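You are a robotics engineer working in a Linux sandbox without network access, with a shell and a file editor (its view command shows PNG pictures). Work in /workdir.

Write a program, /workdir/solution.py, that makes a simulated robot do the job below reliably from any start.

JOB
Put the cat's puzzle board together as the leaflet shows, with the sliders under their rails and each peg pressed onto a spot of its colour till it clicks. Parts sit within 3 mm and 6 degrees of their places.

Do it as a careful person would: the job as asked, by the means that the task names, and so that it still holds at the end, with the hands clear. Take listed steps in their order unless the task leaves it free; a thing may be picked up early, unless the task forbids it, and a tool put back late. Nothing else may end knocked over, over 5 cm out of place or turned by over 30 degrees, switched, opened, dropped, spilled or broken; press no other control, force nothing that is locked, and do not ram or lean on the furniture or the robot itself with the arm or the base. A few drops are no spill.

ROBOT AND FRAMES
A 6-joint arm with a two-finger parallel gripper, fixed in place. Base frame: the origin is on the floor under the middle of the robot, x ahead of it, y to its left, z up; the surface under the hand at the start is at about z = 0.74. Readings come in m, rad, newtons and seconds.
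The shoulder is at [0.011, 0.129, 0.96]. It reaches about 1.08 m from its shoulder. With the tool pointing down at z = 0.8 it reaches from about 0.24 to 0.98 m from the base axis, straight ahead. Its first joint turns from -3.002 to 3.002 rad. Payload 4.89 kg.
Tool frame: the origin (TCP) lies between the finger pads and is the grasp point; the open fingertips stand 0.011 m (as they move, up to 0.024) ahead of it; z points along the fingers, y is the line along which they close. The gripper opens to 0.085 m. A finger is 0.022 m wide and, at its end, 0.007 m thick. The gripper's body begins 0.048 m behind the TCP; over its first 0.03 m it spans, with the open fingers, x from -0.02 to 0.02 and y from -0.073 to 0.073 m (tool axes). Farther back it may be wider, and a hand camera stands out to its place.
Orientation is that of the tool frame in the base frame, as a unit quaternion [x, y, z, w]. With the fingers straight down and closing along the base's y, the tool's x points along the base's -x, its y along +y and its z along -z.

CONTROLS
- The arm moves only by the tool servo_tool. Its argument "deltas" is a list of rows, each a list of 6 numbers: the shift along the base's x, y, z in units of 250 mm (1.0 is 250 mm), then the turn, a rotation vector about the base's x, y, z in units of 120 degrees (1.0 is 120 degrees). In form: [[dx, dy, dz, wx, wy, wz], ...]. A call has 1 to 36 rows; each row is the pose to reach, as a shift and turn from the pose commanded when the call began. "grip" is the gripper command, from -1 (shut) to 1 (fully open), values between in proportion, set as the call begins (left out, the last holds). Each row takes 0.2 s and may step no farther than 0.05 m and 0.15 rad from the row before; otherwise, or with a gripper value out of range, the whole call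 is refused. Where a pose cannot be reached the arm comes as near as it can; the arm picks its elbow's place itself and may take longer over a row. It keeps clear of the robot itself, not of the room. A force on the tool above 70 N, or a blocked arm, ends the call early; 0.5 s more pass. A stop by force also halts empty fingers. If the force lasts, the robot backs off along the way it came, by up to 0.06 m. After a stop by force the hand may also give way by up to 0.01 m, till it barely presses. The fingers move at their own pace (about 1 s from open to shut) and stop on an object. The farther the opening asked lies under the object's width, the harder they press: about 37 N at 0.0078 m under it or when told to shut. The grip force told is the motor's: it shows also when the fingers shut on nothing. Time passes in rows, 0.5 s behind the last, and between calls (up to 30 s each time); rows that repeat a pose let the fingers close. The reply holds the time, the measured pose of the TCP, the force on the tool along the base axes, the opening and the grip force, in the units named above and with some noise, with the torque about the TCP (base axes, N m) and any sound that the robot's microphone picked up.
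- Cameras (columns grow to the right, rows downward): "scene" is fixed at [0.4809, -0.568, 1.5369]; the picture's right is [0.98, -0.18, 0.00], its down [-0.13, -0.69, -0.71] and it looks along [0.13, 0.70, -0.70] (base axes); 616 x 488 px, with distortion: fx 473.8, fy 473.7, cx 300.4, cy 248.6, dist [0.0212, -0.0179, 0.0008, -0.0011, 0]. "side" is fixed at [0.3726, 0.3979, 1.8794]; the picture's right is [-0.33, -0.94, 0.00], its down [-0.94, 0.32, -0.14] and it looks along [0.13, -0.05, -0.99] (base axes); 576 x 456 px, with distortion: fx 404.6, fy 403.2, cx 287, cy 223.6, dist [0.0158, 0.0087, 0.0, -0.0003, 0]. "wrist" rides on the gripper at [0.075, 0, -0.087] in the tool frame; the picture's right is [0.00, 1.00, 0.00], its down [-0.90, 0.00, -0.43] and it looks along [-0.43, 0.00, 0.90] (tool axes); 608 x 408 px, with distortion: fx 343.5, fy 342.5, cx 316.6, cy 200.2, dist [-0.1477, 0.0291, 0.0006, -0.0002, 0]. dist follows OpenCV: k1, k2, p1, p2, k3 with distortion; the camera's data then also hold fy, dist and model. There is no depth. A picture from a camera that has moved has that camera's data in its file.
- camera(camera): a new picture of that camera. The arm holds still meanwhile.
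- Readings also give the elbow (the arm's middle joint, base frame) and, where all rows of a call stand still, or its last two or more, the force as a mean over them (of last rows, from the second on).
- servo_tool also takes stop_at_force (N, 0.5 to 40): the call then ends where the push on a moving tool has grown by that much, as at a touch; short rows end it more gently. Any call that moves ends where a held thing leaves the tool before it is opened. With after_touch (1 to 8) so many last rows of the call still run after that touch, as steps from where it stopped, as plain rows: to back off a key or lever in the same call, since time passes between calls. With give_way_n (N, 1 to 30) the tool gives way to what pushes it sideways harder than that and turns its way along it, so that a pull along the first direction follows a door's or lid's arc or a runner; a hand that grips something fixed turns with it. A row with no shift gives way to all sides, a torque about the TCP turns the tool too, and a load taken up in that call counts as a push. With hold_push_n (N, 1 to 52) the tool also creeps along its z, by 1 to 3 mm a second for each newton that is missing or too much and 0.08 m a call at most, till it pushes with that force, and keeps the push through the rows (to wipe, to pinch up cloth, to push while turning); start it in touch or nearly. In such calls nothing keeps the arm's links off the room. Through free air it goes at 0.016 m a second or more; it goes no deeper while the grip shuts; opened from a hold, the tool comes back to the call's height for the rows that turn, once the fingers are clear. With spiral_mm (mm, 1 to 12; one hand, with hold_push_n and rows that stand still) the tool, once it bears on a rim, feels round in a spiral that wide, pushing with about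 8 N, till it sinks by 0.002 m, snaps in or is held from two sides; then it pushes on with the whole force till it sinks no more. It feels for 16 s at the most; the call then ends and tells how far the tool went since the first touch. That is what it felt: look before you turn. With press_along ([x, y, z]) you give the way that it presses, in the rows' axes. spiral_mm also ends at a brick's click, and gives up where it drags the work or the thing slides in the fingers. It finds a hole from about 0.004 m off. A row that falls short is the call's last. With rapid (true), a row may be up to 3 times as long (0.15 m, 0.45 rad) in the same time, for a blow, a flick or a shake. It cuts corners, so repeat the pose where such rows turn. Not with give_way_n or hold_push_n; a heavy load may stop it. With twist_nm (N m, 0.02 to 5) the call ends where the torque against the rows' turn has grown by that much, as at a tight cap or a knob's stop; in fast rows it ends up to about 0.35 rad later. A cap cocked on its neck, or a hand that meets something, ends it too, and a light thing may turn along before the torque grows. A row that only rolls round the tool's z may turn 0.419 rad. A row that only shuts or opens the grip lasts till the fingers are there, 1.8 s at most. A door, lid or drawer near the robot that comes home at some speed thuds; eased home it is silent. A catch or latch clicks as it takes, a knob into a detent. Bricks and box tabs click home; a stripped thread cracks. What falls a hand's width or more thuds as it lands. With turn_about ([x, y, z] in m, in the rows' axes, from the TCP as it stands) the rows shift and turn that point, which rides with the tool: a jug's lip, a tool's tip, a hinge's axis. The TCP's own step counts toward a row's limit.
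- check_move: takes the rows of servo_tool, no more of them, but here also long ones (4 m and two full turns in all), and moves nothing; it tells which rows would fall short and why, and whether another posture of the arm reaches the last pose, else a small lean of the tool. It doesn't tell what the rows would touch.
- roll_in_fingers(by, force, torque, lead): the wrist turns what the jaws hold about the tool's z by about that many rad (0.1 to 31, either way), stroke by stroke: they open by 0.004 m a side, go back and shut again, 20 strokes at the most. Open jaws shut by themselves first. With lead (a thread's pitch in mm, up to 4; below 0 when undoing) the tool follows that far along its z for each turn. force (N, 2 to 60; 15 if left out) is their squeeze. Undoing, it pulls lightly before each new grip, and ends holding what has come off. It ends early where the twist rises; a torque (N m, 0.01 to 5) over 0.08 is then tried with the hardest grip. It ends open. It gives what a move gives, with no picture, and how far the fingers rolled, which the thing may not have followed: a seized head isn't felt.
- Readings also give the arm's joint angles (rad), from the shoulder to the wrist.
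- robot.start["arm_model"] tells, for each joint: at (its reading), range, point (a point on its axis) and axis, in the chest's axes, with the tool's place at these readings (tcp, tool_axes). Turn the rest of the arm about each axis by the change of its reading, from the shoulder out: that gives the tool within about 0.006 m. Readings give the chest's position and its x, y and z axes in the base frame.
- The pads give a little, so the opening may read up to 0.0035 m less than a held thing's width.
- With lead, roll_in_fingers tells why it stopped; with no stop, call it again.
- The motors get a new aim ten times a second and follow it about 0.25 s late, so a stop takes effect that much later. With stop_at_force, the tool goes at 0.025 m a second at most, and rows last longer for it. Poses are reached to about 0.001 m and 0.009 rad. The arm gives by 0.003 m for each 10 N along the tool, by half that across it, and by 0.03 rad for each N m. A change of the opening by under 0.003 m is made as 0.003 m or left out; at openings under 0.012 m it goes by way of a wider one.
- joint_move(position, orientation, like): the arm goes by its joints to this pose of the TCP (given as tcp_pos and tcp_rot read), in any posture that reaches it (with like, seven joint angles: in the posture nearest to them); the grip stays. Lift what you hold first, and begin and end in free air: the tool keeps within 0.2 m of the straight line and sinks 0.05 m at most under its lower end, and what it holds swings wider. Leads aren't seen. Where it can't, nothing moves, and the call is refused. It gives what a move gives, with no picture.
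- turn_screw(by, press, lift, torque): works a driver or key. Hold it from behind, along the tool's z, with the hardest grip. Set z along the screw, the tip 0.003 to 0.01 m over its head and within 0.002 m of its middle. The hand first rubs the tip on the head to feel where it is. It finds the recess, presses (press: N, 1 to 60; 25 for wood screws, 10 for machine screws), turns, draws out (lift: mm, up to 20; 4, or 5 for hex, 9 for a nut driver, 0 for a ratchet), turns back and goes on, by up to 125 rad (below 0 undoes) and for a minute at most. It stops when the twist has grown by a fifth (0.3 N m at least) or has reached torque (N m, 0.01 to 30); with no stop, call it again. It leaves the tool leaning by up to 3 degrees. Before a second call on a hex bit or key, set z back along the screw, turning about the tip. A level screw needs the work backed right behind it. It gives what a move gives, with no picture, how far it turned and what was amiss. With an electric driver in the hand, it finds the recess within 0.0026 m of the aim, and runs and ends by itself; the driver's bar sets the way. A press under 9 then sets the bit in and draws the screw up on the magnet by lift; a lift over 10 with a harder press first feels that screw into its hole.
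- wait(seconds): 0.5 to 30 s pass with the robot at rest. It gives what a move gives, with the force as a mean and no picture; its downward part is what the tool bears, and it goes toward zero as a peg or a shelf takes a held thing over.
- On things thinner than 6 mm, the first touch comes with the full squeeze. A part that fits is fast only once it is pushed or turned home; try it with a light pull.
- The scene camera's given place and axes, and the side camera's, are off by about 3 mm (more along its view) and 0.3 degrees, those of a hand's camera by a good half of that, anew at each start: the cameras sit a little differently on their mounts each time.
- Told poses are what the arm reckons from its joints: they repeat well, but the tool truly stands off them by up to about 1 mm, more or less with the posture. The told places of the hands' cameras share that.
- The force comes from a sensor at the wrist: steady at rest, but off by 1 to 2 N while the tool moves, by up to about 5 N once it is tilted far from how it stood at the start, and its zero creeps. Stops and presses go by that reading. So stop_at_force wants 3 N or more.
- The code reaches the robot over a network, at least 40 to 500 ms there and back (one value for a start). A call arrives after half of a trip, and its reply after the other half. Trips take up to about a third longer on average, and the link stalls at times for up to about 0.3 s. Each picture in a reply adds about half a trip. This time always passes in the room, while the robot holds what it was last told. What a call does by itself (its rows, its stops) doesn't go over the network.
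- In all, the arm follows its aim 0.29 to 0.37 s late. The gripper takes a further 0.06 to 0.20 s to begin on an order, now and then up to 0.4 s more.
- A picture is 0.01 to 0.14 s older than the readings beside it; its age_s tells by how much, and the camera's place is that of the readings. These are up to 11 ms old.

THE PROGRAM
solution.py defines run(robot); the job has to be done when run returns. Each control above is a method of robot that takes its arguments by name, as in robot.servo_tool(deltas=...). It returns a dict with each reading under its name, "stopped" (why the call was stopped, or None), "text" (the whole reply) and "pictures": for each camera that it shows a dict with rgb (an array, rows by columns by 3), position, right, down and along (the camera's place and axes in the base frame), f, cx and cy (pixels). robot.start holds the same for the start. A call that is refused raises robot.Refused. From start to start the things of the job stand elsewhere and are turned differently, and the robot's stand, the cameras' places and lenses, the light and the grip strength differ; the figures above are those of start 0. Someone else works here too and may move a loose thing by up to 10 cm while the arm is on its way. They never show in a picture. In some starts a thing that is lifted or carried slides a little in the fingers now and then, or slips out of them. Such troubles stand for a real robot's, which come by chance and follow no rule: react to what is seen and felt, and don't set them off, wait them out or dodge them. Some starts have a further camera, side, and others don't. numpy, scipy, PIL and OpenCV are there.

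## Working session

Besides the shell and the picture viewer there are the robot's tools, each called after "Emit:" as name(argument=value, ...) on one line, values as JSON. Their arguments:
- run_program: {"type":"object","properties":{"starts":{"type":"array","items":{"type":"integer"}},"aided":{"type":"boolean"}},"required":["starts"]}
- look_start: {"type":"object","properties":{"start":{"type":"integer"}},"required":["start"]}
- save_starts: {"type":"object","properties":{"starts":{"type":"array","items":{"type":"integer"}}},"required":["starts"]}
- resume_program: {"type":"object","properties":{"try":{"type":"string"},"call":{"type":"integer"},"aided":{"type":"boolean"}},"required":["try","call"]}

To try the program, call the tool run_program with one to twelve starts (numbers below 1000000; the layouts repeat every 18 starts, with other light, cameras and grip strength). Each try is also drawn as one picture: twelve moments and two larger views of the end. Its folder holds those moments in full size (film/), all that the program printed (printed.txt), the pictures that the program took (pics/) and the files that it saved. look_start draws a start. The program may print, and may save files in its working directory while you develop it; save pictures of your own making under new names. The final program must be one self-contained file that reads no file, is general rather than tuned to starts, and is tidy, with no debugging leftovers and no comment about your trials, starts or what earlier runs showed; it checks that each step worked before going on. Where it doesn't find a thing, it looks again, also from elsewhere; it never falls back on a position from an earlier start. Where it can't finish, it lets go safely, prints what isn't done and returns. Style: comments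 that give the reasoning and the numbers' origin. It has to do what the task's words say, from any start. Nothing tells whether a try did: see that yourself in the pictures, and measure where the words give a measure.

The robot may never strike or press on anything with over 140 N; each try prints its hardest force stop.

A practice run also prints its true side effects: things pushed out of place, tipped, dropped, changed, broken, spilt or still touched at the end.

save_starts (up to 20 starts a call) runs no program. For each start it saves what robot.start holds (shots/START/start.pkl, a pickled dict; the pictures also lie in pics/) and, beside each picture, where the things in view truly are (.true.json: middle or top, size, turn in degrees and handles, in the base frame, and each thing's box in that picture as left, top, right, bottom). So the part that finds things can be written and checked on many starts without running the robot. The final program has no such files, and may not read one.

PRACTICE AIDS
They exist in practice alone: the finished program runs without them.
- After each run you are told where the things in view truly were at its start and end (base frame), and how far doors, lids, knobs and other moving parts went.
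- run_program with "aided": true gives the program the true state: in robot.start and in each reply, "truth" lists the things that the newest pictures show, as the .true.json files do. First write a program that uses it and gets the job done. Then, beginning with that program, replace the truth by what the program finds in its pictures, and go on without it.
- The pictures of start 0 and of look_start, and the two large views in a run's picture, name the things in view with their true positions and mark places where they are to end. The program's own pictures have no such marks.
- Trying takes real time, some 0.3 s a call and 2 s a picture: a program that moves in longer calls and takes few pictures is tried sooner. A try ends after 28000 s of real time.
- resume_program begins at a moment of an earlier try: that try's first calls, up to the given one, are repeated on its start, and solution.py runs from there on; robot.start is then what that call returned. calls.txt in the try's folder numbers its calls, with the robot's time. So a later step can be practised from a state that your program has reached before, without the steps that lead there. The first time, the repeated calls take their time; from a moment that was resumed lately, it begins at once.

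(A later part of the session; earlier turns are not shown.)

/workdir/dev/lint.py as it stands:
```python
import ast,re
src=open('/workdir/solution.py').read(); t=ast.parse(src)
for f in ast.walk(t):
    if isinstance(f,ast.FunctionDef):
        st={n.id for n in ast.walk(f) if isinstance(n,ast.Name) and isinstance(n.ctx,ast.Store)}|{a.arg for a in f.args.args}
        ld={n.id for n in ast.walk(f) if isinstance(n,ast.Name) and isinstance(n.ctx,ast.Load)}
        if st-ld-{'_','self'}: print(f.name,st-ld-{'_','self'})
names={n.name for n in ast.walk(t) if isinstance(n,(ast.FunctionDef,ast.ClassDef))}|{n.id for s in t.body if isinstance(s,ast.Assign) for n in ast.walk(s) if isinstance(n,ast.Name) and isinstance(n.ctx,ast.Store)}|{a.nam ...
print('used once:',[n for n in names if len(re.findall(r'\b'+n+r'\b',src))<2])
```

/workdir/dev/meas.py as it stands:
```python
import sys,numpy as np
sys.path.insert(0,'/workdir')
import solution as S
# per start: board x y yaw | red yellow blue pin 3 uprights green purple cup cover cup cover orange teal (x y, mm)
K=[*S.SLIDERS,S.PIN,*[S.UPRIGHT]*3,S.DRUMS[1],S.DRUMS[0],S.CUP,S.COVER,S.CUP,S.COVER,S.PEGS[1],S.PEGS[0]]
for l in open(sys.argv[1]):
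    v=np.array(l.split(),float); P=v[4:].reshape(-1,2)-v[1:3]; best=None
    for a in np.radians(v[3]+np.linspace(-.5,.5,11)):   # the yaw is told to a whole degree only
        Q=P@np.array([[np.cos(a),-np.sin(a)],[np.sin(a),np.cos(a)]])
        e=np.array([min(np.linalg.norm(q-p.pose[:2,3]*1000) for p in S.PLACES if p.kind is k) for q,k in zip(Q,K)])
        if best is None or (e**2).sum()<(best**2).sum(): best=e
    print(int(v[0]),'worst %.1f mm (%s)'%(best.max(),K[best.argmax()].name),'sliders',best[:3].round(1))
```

```bash
cd /workdir; cat > dev/t055.txt <<'EOF'
342 753 275 95 827 179 822 229 817 279 813 329 702 141 686 305 694 223 697 182 690 264 680 386 744 393 744 393 680 387 757 214 746 324
343 809 105 -90 744 209 746 159 745 108 746 57 873 69 873 233 873 151 873 193 873 111 871 -12 808 -13 807 -12 871 -12 811 166 811 203
344 817 61 -91 754 167 754 116 753 65 752 14 880 25 882 189 881 107 882 148 880 67 877 -56 878 -56 813 -55 814 -56 820 196 818 11
345 840 46 92 906 -56 905 -5 904 46 903 96 777 -1 775 80 779 -84 779 -41 776 40 775 162 775 162 839 164 839 164 841 -89 840 -52
346 686 -153 -173 781 -78 731 -84 680 -90 631 -96 658 -221 821 -202 740 -211 780 -207 699 -216 576 -229 568 -166 569 -165 575 -229 747 -148 784 -144
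347 824 172 -94 767 280 764 229 761 178 757 129 891 213 897 295 886 132 895 255 889 173 815 55 878 50 878 50 815 54 836 307 828 196
348 739 50 -90 676 154 676 104 676 54 676 2 803 178 803 96 803 14 804 138 804 56 738 -67 801 -66 801 -67 738 -66 741 37 741 74
349 853 6 -89 787 108 787 58 789 8 789 -43 915 135 917 -29 916 53 916 93 918 11 916 -111 916 -111 852 -112 853 -112 854 67 854 30
350 851 34 -94 795 142 791 92 788 41 784 -9 913 -7 918 75 924 157 922 116 917 35 842 -83 905 -87 905 -87 842 -83 863 169 860 132
351 838 85 -89 772 188 773 137 774 86 774 36 902 50 899 214 901 132 900 173 902 91 903 -32 903 -31 838 -33 838 -33 840 72 838 183
352 781 -1 -93 722 104 720 54 717 4 715 -46 851 123 847 41 843 -41 848 82 844 0 836 -123 772 -119 773 -120 836 -122 786 60 788 97
353 840 50 -90 775 154 776 103 776 53 776 2 903 179 904 15 904 97 903 138 903 57 903 -67 839 -67 839 -67 902 -66 841 111 842 0
EOF
python dev/meas.py dev/t055.txt; python dev/ends.py 055
```

```text
342 worst 0.9 mm (stop pin) sliders [0.7 0.4 0.1]
343 worst 1.8 mm (yellow slider) sliders [1.2 1.8 0.9]
344 worst 2.1 mm (red slider) sliders [2.1 1.7 1.1]
345 worst 1.8 mm (green drum) sliders [0.9 0.4 0.5]
346 worst 1.3 mm (cover) sliders [0.8 0.8 1. ]
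347 worst 1.3 mm (green drum) sliders [0.7 0.3 0.9]
348 worst 2.2 mm (cover) sliders [1.3 1.6 2.1]
349 worst 1.4 mm (yellow slider) sliders [0.8 1.4 0.6]
350 worst 1.9 mm (purple drum) sliders [0.9 1.  0.8]
351 worst 1.1 mm (cover) sliders [1.  0.5 0. ]
352 worst 1.6 mm (green drum) sliders [1.5 1.  0.6]
353 worst 1.8 mm (cover) sliders [1.4 1.  1.4]
055_start342 board 1.00 0.2/+0.5(0.7) 0.1/-0.0(0.8) 0.1/-0.0(0.9) 0.3/+0.3(0.9) 0.2/+0.2(0.7) 0.1/+0.5(0.7)
055_start343 board 1.00 0.3/+0.7(0.9) 0.1/+0.3(0.9) 0.1/-0.0(0.9) 0.2/+0.6(0.8) 0.2/+0.5(0.7) 0.2/+0.4(0.7)
055_start344 board 1.00 0.3/+0.8(0.9) 0.2/+0.1(0.9) 0.1/-0.2(0.9) 0.4/+0.6(0.9) 0.4/+0.6(0.8) 0.2/+0.3(0.7)
055_start345 board 0.99 0.2/+0.2(0.7) 0.2/-0.0(0.8) 0.3/-0.9(0.9) 0.2/+0.4(0.8) 0.1/+0.5(0.6) 0.2/+0.2(0.7)
055_start346 board 1.00 0.7/+1.3(0.8) 0.3/+0.8(0.9) 0.3/+0.8(1.0) 0.7/+1.4(0.9) 0.6/+1.0(0.9) 0.3/+1.0(0.8)
055_start347 board 1.00 0.2/+0.9(0.8) 0.1/+0.5(0.9) 0.1/+0.1(0.9) 0.1/+0.8(0.9) 0.1/+0.7(0.9) 0.1/+0.7(0.9)
055_start348 board 0.99 0.1/+0.2(0.9) 0.1/+0.1(0.9) 0.2/-0.7(0.9) 0.3/+0.4(0.9) 0.2/+0.4(0.9) 0.1/+0.2(0.9)
055_start349 board 1.00 0.2/+0.0(0.9) 0.1/+0.0(0.9) 0.3/+0.6(0.9) 0.1/+0.1(0.9) 0.1/+0.4(1.0) 0.0/+0.5(0.9)
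055_start350 board 1.00 0.1/+1.5(0.8) 0.2/+0.5(0.9) 0.1/+0.4(0.9) 0.3/+1.3(0.9) 0.3/+1.0(0.8) 0.1/+0.7(0.8)
055_start351 board 0.99 0.3/+0.2(0.9) 0.1/-0.1(0.9) 0.0/-0.4(0.9) 0.3/+0.0(0.9) 0.1/+0.6(0.8) 0.2/+0.5(0.8)
055_start352 board 1.00 0.2/+0.7(0.8) 0.1/+0.3(0.9) 0.1/-0.0(0.9) 0.9/+0.4(0.9) 0.1/+0.3(0.8) 0.1/+0.4(0.8)
055_start353 board 0.99 0.1/+0.1(0.9) 0.3/+0.1(1.0) 0.3/-0.6(0.9) 0.2/-0.0(0.9) 0.2/+0.1(0.8) 0.2/-0.1(0.8)
```

```bash
cd /workdir; cat dev/src/b_shapes.py
```

```text
# ---------------------------------------------------------------- colours
# Colours are told apart by log(red / green) and log(blue / green), counted from the table's own
# green, which takes out the camera's colour cast. Each runs from a pale to a deep end; the ends
# were read off hand-camera pictures. Neutral ones are split by brightness afterwards.

(UNSEEN, BENCH, WOOD, BROWN, WHITE, GREY, BLACK, CLAY,
 RED, YELLOW, BLUE, TEAL, ORANGE, GREEN, PURPLE) = range(15)
HUES = {
    BENCH: ((0.04, 0.03), (-0.20, 0.0)), WHITE: ((0.17, 0.12), (0.26, 0.24)),
    WOOD: ((0.26, 0.0), (0.48, -0.33)), BROWN: ((0.40, 0.10), (0.70, -0.24)),
    CLAY: ((0.88, -0.27), (1.05, -0.40)), RED: ((1.05, 0.14), (2.0, 0.05)),
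    YELLOW: ((0.28, -0.75), (0.45, -2.5)), ORANGE: ((0.58, -0.70), (0.90, -0.95)),
    BLUE: ((-0.18, 0.50), (-0.70, 1.05)), TEAL: ((-0.75, 0.11), (-1.5, 0.13)),
    GREEN: ((-0.28, -0.25), (-0.90, -0.85)), PURPLE: ((0.52, 0.56), (1.0, 1.3))}
# In strong light the camera flattens whatever is bright, so these colours draw in towards white. The board
# tells how far: its red ratio is 0.30 or more in plain light (a glare of 0), and 0.19 at a glare of 1.
GLARING_HUES = {
    WHITE: ((0.14, 0.08), (0.22, 0.22)), WOOD: ((0.19, 0.01), (0.31, -0.20)),
    BROWN: ((0.40, 0.0), (0.62, -0.30)), RED: ((0.80, 0.09), (2.0, 0.05)),
    YELLOW: ((0.17, -0.27), (0.27, -2.5)), ORANGE: ((0.32, -0.38), (0.60, -1.0))}
PLAIN_WOOD, GLARING_WOOD = 0.30, 0.19
REDNESS = np.array([1, 0.45])  # this sum of the two ratios stays the same as wood goes from light into shade
HUE_SPAN, HUE_STEP = 2.5, 0.01


@lru_cache(None)
def hue_chart(glare):
    """The nearest colour for each cell of a grid over the two log ratios."""
    steps = np.arange(-HUE_SPAN, HUE_SPAN, HUE_STEP) + HUE_STEP / 2
    grid = np.stack(np.meshgrid(steps, steps, indexing="ij"), -1)
    distances = []
    for colour, ends in HUES.items():
        pale, deep = (1 - glare) * np.array(ends) + glare * np.array(GLARING_HUES.get(colour, ends))
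        share = np.clip((grid - pale) @ (deep - pale) / np.sum((deep - pale) ** 2), 0, 1)
        distances.append(np.linalg.norm(grid - pale - share[..., None] * (deep - pale), axis=-1))
    return np.array(list(HUES), np.uint8)[np.argmin(distances, 0)]


# ---------------------------------------------------------------- shapes
# All sizes are in mm and were measured in close-ups by the hand camera. A shape is a union of
# convex pieces, each given by its corners; a part's origin is the middle of its foot, z is up.

def lathe(*profile, sides=32):
    """Round piece from (radius, height) pairs."""
    a = np.arange(sides) * 2 * np.pi / sides
    return np.vstack([np.c_[r * np.cos(a), r * np.sin(a), np.full(sides, z)] for r, z in profile]) * MM


def block(xs, ys, zs):
    return np.array([(x, y, z) for x in xs for y in ys for z in zs], float) * MM


def slab(xs, outline):
    """Piece that has the same (y, z) outline at both x."""
    return np.array([(x, y, z) for x in xs for y, z in outline], float) * MM


def skin(pieces, gap):
    """Points on the faces of convex pieces, about `gap` apart."""
    points = []
    for piece in pieces:
        for a, b, c in piece[ConvexHull(piece).simplices]:
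            n = int(max(np.linalg.norm(b - a), np.linalg.norm(c - a), np.linalg.norm(c - b)) / gap * 1.5) + 1
            i, j = np.triu_indices(n + 1)
            points.append(a + np.outer(i / n, b - a) + np.outer((n - j) / n, c - a))
    points = np.vstack(points)
    return points[np.unique(np.round(points / gap), axis=0, return_index=True)[1]]


def walls(pieces):
    """Per piece the planes (normal, offset) of its faces."""
    planes = [ConvexHull(piece).equations for piece in pieces]
    return [p[np.unique(np.round(p, 4), axis=0, return_index=True)[1]] for p in planes]


def distance_to(planes, points):
    """Distance of each point from a shape, below 0 inside; it errs on the short side at corners."""
    return np.min([(points @ p[:, :3].T + p[:, 3]).max(-1) for p in planes], 0)


class Kind:
    """What is known of one sort of part.

    rests: turns (axis, degrees) from upright to each way it can lie on a flat top, upright first.
    holds: where the jaws can take it, as a height on its axis and the line along which they close.
    flips: turns about its middle that leave it looking the same; round parts also spin about z.
    squat: whether it falls back on its foot when let go at a slant of 40 degrees.
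    """

    def __init__(self, name, colours, pieces, rests, holds, flips=(), spins=False, squat=False):
        self.name, self.colours, self.pieces, self.holds = name, colours, pieces, holds
        self.spins, self.squat = spins, squat
        self.corners = np.vstack(pieces)
        self.height = self.corners[:, 2].max()
        self.middle = EZ * self.height / 2
        # It may slide down in the jaws by about a pad's width (22 mm) before it falls out. An upright
        # goes on hanging by its horns, 40 mm above its lower hold.
        self.slide = max(24 * MM, self.height - 45 * MM)
        self.hover = self.slide + 6 * MM  # the last look before it goes down is from this high
        self.radius = np.linalg.norm(self.corners - self.middle, axis=1).max()
        self.skin = skin(pieces, 2 * MM)
        self.planes = walls(pieces)
        self.rests = [turn(axis * angle * DEG) for axis, angle in [(EZ, 0), *rests]]
        self.alike = np.array([turned(pose(axes=turn(EZ * spin * DEG)), flip, self.middle)
                               for flip in [np.zeros(3), *flips] for spin in range(0, 360 if spins else 1, 15)])
        # Probes lie a little inside the skin, so that they show the part's colour from any side.
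        # Those of the crown lie on what faces up, where the board's colour isn't reflected.
        spread, top = (points[np.linspace(0, len(points) - 1, 48).astype(int)] for points in
                       (self.skin, self.skin[distance_to(self.planes, self.skin + EZ * 3 * MM) > 1.5 * MM]))
        self.probes = spread + 2 * MM * unit(self.skin.mean(0) - spread)
        self.crown = top + 2 * MM * unit(top.mean(0) - top)
        self.own = np.isin(np.arange(PURPLE + 1), colours)

    def headings(self, axes, degrees):
        """These axes, turned about the vertical in steps, as far as that makes a difference."""
        if self.spins and abs(axes[2, 2]) > 0.99:
            return [axes]
        return [turn(EZ * angle * DEG) @ axes for angle in range(0, 360, degrees)]

    def is_flat(self, T):
        """Whether this pose is one in which it lies on a flat top, as against leaning on something."""
        return np.max((T @ self.alike)[:, 2, :3] @ np.array(self.rests)[:, 2].T) > np.cos(1.5 * DEG)

    def lying(self, axes, spot):
        """Pose with these axes, the middle over the spot and the lowest corner level with it."""
        T = pose(spot - axes @ self.middle, axes)
        T[2, 3] = spot[2] - (self.corners @ axes[2]).min()
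        return T


def slider(colour_name, colour):
    plate = np.vstack([block((-25, 25), (-16, 16), (0, 5.5)), block((-21, 21), (-20, 20), (0, 5.5))])
    holds = [(19, heading(angle * DEG)) for angle in range(0, 180, 15)] + [(3, EX), (3, EY)]
    return Kind(colour_name + " slider", [colour], [plate, lathe((9.6, 5), (9.6, 22.5), (7.5, 25.6))],
                [(EX, 120), (EY, 129), (EX, 180)], holds, flips=[EZ * np.pi], squat=True)


def peg(name, colour, height, lean, holds):
    shape = lathe((11, 0), (11, 12), (8, height - 5), (6.1, height - 2), (3, height), sides=24)
    # Where a lying peg is hard to get at, the jaws may also close on it askew, or on its two ends.
    lying = turn(EY * lean * DEG)
    askew = [(11, heading(angle * DEG) @ lying) for angle in (55, 70, 110, 125)]
    ends = [(height / 2, heading(angle * DEG) @ lying) for angle in range(-30, 31, 15)]
    return Kind(name, [colour], [shape], [(EY, lean), (EX, 180)], [(z, EY) for z in holds] + askew + ends, spins=True)


def drum(colour_name, colour):
    pieces = [lathe((19.2, -32.9), (22, -31.3), (22, 31.3), (19.2, 32.9), sides=6),
              lathe((3.3, -39.4), (3.3, 39.4), sides=8)]
    flips = [(Rotation.from_rotvec(EX * k * 60 * DEG) * Rotation.from_rotvec(EZ * j * np.pi)).as_rotvec()
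             for k in range(6) for j in range(2)]
    return Kind(colour_name + " drum", [colour], [p[:, [2, 0, 1]] + EZ * 19.05 * MM for p in pieces], [],
                [(19, EY), (19, EX)], flips[1:])


HORN = np.array([(4.7, 70), (4.7, 79), (8.2, 85), (15, 85), (21.8, 75.5), (21.8, 70)])
SLIDERS = [slider("red", RED), slider("yellow", YELLOW), slider("blue", BLUE)]
PIN = Kind("stop pin", [BLACK, GREY], [lathe((8.2, 0), (9, 1.2), (9, 40.8), (7.8, 42))], [(EY, 90)],
           [(36, EY), (28, EY), (21, EY)], flips=[EX * np.pi], spins=True)
PEGS = [peg("teal peg", TEAL, 34, 100, (11.5, 14)), peg("orange peg", ORANGE, 58, 94, (14, 22))]
UPRIGHT = Kind("upright", [BROWN], [block((-6.9, 6.9), (-21.8, 21.8), (0, 70)), slab((-6.9, 6.9), HORN),
                                    slab((-6.9, 6.9), HORN * (-1, 1))], [(EY, 90), (EX, 90)],
               list(product((62, 45), (EX, EY))), flips=[EZ * np.pi])
DRUMS = [drum("purple", PURPLE), drum("green", GREEN)]
CUP = Kind("cup", [WHITE, GREY], [lathe((22, 0), (23, 1.5), (23, 36))], [(EY, 90), (EX, 180)],
           [(28, EY), (18, EY), (8, EY)], spins=True)
COVER = Kind("cover", [BROWN], [lathe((19, 0), (19, 6)), lathe((25, 6), (25, 9.6)),
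                                lathe((9.6, 9), (9.6, 26.7), (7.3, 29.8))], [(EY, 130), (EX, 180)],
             [(22, EY), (8, EY)], spins=True, squat=True)
KINDS = [*SLIDERS, PIN, *PEGS, UPRIGHT, *DRUMS, CUP, COVER]

# The board's origin is the middle of its underside; x runs towards the cup wells and y towards
# the slots for the uprights.
BOARD_TOP = 24
HOLE_DEPTH = 17  # of the slots, the wells and the pin's hole
TRACK_Y, MOUTH_X, PIN_X = -64, 60, 48
STUDS = [(-135 + 37 * i, 2) for i in range(6)]  # orange spots at even i, teal ones at odd i
STUD_HEIGHT = 9
SLOTS = [(-128 + 82 * i, 64) for i in range(3)]
WELLS = [(118, 62), (118, -2)]
RAILS = [block((-156, MOUTH_X), ys, (BOARD_TOP, 35)) for ys in ((-94, -79), (-49, -34))]
BOARD = [block((-160, 160), (-100, 100), (0, BOARD_TOP)), *RAILS, block((-156, -144), (-79, -49), (BOARD_TOP, 32)),
         *[block((x - 3, x + 3), (y - 3, y + 3), (BOARD_TOP, BOARD_TOP + STUD_HEIGHT)) for x, y in STUDS]]
BOARD_SKIN, BOARD_PLANES = skin(BOARD, 2.5 * MM), walls(BOARD)
RINGS = [*[(well, 23.6) for well in WELLS], ((PIN_X, TRACK_Y), 9.2), *[(stud, 8.75) for stud in STUDS]]  # holes, spots
DISCS = [lathe((radius, BOARD_TOP)) + np.r_[centre, 0] * MM for centre, radius in RINGS]
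MOUTHS = DISCS[:3] + [block((x - 7, x + 7), (y - 22, y + 22), (BOARD_TOP,)) for x, y in SLOTS]
HOLE_PLANES = walls([np.vstack([mouth + EZ * z * MM for z in (-HOLE_DEPTH, HOLE_DEPTH)]) for mouth in MOUTHS])
BOARD_SKIN[distance_to(HOLE_PLANES[:len(WELLS)], BOARD_SKIN) < -MM, 2] -= HOLE_DEPTH * MM  # a finger may dip in a well
# What on the board has the colour of a part.
MARKS = {BROWN: BOARD[1:4], BLACK: BOARD[1:] + MOUTHS, ORANGE: DISCS[3::2], TEAL: DISCS[4::2]}


class Place:
    """Where a part belongs. `way` is the shift (mm) from there back to where it enters its hole or track."""

    def __init__(self, kind, x, y, z, way):
        self.kind, self.pose, self.way = kind, pose(np.array([x, y, BOARD_TOP + z]) * MM), np.array(way) * MM


# The leaflet's steps 2 to 11, in their order. Its view from above has the sliders side by side in
# the middle of their track, and the purple drum nearer to the cups.
PLACES = [*[Place(kind, -103.2 + 50.5 * i, TRACK_Y, 0, (193 - 50.5 * i, 0, 0)) for i, kind in enumerate(SLIDERS)],
          Place(PIN, PIN_X, TRACK_Y, -HOLE_DEPTH, (0, 0, HOLE_DEPTH)),
          *[Place(PEGS[1 - i % 2], *STUDS[i], 0, (0, 0, STUD_HEIGHT)) for i in (1, 3, 5, 0, 2, 4)],
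          *[Place(UPRIGHT, *slot, -HOLE_DEPTH, (0, 0, HOLE_DEPTH)) for slot in SLOTS],
          *[Place(kind, SLOTS[1 - i][0] + 41, SLOTS[0][1], 37, (0, 0, 35)) for i, kind in enumerate(DRUMS)],
          *[Place(CUP, *well, -HOLE_DEPTH, (0, 0, HOLE_DEPTH)) for well in WELLS],
          *[Place(COVER, *well, 13, (0, 0, 6)) for well in WELLS]]


def board_edges():
    """Points on the edges in the board's top face, and the ways from the pale wood across them."""
    points, ways = [], []

    def line(a, b, way):
        for p in np.linspace(a, b, int(np.linalg.norm(np.subtract(a, b)) / 4) + 2):
            points.append(p)
            ways.append(way)

    line((-156, 100.1), (156, 100.1), (0, 1))
    line((66, -100.1), (156, -100.1), (0, -1))
    line((160.1, -96), (160.1, 96), (1, 0))
    line((-160.1, -26), (-160.1, 96), (-1, 0))
    for x, y in SLOTS:
        for s in (-1, 1):
            line((x - 4.5, y + 22.2 * s), (x + 4.5, y + 22.2 * s), (0, -s))
            line((x + 7.1 * s, y - 19), (x + 7.1 * s, y + 19), (-s, 0))
    for centre, radius in RINGS:
        for a in np.linspace(0, 2 * np.pi, int(radius * 1.7), endpoint=False):
            points.append(centre + radius * heading(a)[:2])
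            ways.append(-heading(a)[:2])
    return np.c_[points, np.full(len(points), BOARD_TOP)] * MM, np.c_[ways, np.zeros(len(ways))]


BOARD_EDGES, BOARD_EDGE_WAYS = board_edges()
BOARD_RIM = np.any(np.abs(BOARD_EDGES[:, :2]) > np.array([160, 100]) * MM, 1)

# The leaflet is an A3 card that leans back by 30 degrees on a stand; its origin is the middle of
# its lower edge, and x points to its back.
LEAFLET = [np.vstack([block((0, 185), (-210, 210), (0,)), block((149, 160), (-210, 210), (257,))])]
LEAFLET_FACE = [slab((-210, 210), [(0, 1.5), (149, 258)])[:, [1, 0, 2]]]
PAPER = (WHITE, GREY, WOOD)  # in warm light it has the tint of pale wood
LEAFLET_SKIN, LEAFLET_PLANES = skin(LEAFLET, 5 * MM), walls(LEAFLET)


# ---------------------------------------------------------------- the hand

OPEN = 0.085
LENS = np.array([0.075, 0, -0.0868])  # the hand camera in the tool frame, given with the task
LENS_AXES = Rotation.from_matrix(np.array([[0, 1, 0], [-0.9025, 0, -0.4308], [-0.4308, 0, 0.9025]]).T).as_matrix()


def tip_lead(opening):
    """How far the fingertips stand ahead of the TCP: they swing on links 57.5 mm long, which
    gives the task's 11 mm when open and 24 mm when shut."""
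    return np.sqrt(0.0575 ** 2 - (opening / 2 - 0.0057) ** 2) - 0.033


@lru_cache(None)
def hand_shape(opening_mm):
    """Convex pieces of the hand in the tool frame (fingers first), and their planes."""
    h, tip = opening_mm / 2, tip_lead(opening_mm * MM) / MM
    finger = [block((-11, 11), (h, h + 7.5), (tip - 38, tip)),
              slab((-13, 13), [(h + 2, tip - 8), (h + 10.5, tip - 8), (h + 30, tip - 47), (h + 30, tip - 57),
                               (h + 2, tip - 52)]),
              slab((-19.5, 19.5), [(h + 3, tip - 39), (h + 13, tip - 41), (20, -82), (7, -76)]),
              slab((-12, 12), [(h + 31, tip - 46), (h + 20, tip - 50), (25, -85), (68, -93), (67, -60)])]
    body = [block((-30, 30), (-38, 38), (-90, -64)), lathe((42, -300), (42, -84), sides=8),
            block((-15, 15), (-15, 15), (-28, 2)) @ LENS_AXES.T + LENS,
            np.vstack([block((72, 84), (-6, 6), (-112, -100)), block((35,), (-6, 6), (-140, -125))]),
            block((-60, -35), (-22, 22), (-132, -88))]
    pieces = [p * (1, side, 1) for p in finger for side in (1, -1)] + body
    return pieces, walls(pieces)


def hand(opening):
    return hand_shape(int(round(np.clip(opening, 0, OPEN) / MM)))
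```

View /workdir/dev/v/ends_055.png

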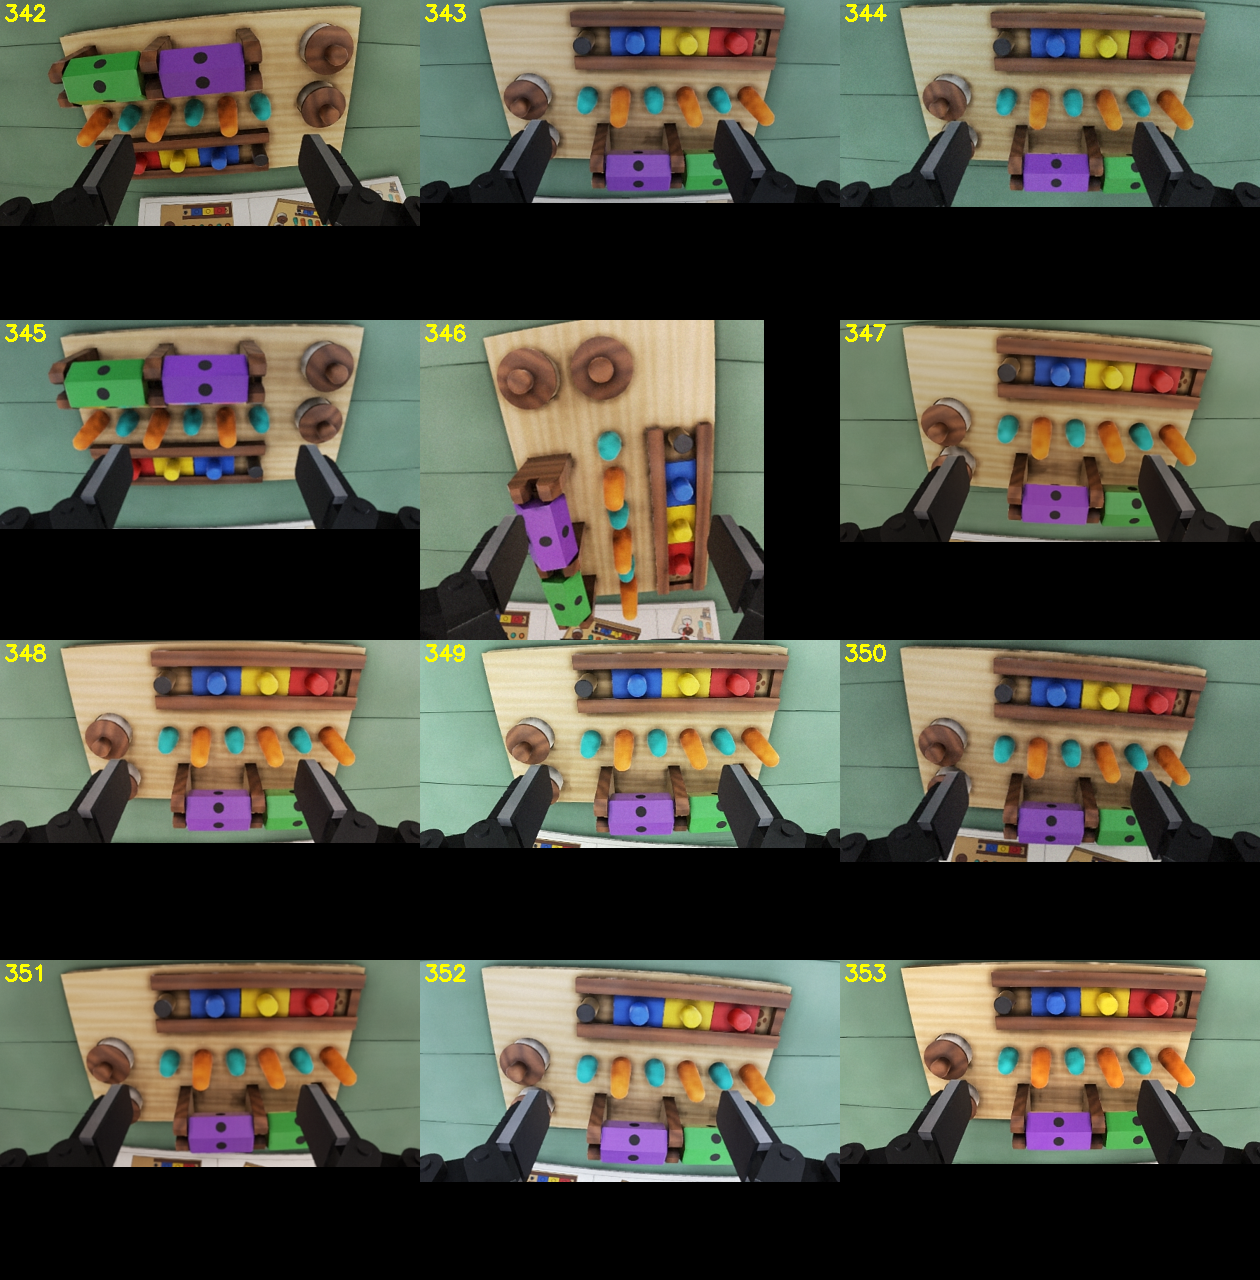

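```bash
cd /workdir; cmp solution.py dev/final_054.py && cmp solution.py runs/055_start353/solution.py && echo "same as tried"; (cd dev && python lint.py); grep -nEi "truth|open\(|pickle|debug|note\(|trial|earlier run|start [0-9]|TODO|imwrite|\.save" solution.py; sed -n 1,32p solution.py; cat runs/05[45]_start*/printed.txt | sed 's/row [0-9]*/row N/' | sort | uniq -c | sort -rn; grep -c "left the tool" runs/05[45]_start*/printed.txt | grep -v ":0"
```

```text
same as tried
used once: []
"""Puts the cat's puzzle board together, in the order of its leaflet.

Every part is known as a solid shape of one colour. The hand camera surveys the table, and the shapes
are fitted to the outlines in its pictures. For each place on the board a planner then picks a part
and a grip, and sets the part down in between where it has to be turned upright. Parts go in by feel,
and each is looked at afterwards. Whatever goes wrong raises Trouble, upon which the robot looks again
and plans anew from what it sees.

Lengths are in m and angles in rad, unless noted; a pose is a 4 x 4 matrix, in the base frame as a rule.
"""

from collections import Counter, namedtuple
from copy import copy
from functools import lru_cache
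from itertools import product

import cv2
import numpy as np
from scipy.ndimage import distance_transform_edt, label, maximum_filter1d
from scipy.optimize import least_squares
from scipy.spatial import ConvexHull
from scipy.spatial.transform import Rotation

MM = 0.001
DEG = np.pi / 180
EX, EY, EZ = np.eye(3)
TABLE = 0.74  # height of the table top, given with the task


class Trouble(Exception):
    """A step did not work out; the caller looks again and decides anew."""

     23 The puzzle is put together.
     16 Setback: stopped in row N: the held thing left the tool; the commanded pose is now the measured one
     12 Setback: no orange peg can be found
      2 Setback: the upright doesn't find its way in
      2 Setback: the teal peg is no longer where it was
      2 Setback: the teal peg has shifted in the jaws
      2 Setback: the jaws didn't get the red slider
      2 Setback: the jaws didn't get the orange peg
      1 Stopped: too many setbacks
      1 Setback: the yellow slider doesn't sit in its place
      1 Setback: the orange peg is no longer where it was
      1 Setback: the orange peg is fast to the board
      1 Setback: the orange peg has shifted in the jaws
      1 Setback: the jaws didn't get the yellow slider
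      1 Setback: the jaws didn't get the teal peg
      1 Setback: the jaws didn't get the blue slider
      1 Setback: the blue slider doesn't sit in its place
      1 Not put in: orange peg, upright, upright, upright, purple drum, green drum, cup, cup, cover, cover
runs/054_start330/printed.txt:2
runs/054_start332/printed.txt:1
runs/054_start333/printed.txt:3
runs/054_start336/printed.txt:1
runs/054_start337/printed.txt:1
runs/054_start340/printed.txt:1
runs/055_start346/printed.txt:1
runs/055_start350/printed.txt:2
runs/055_start351/printed.txt:2
runs/055_start353/printed.txt:2
```

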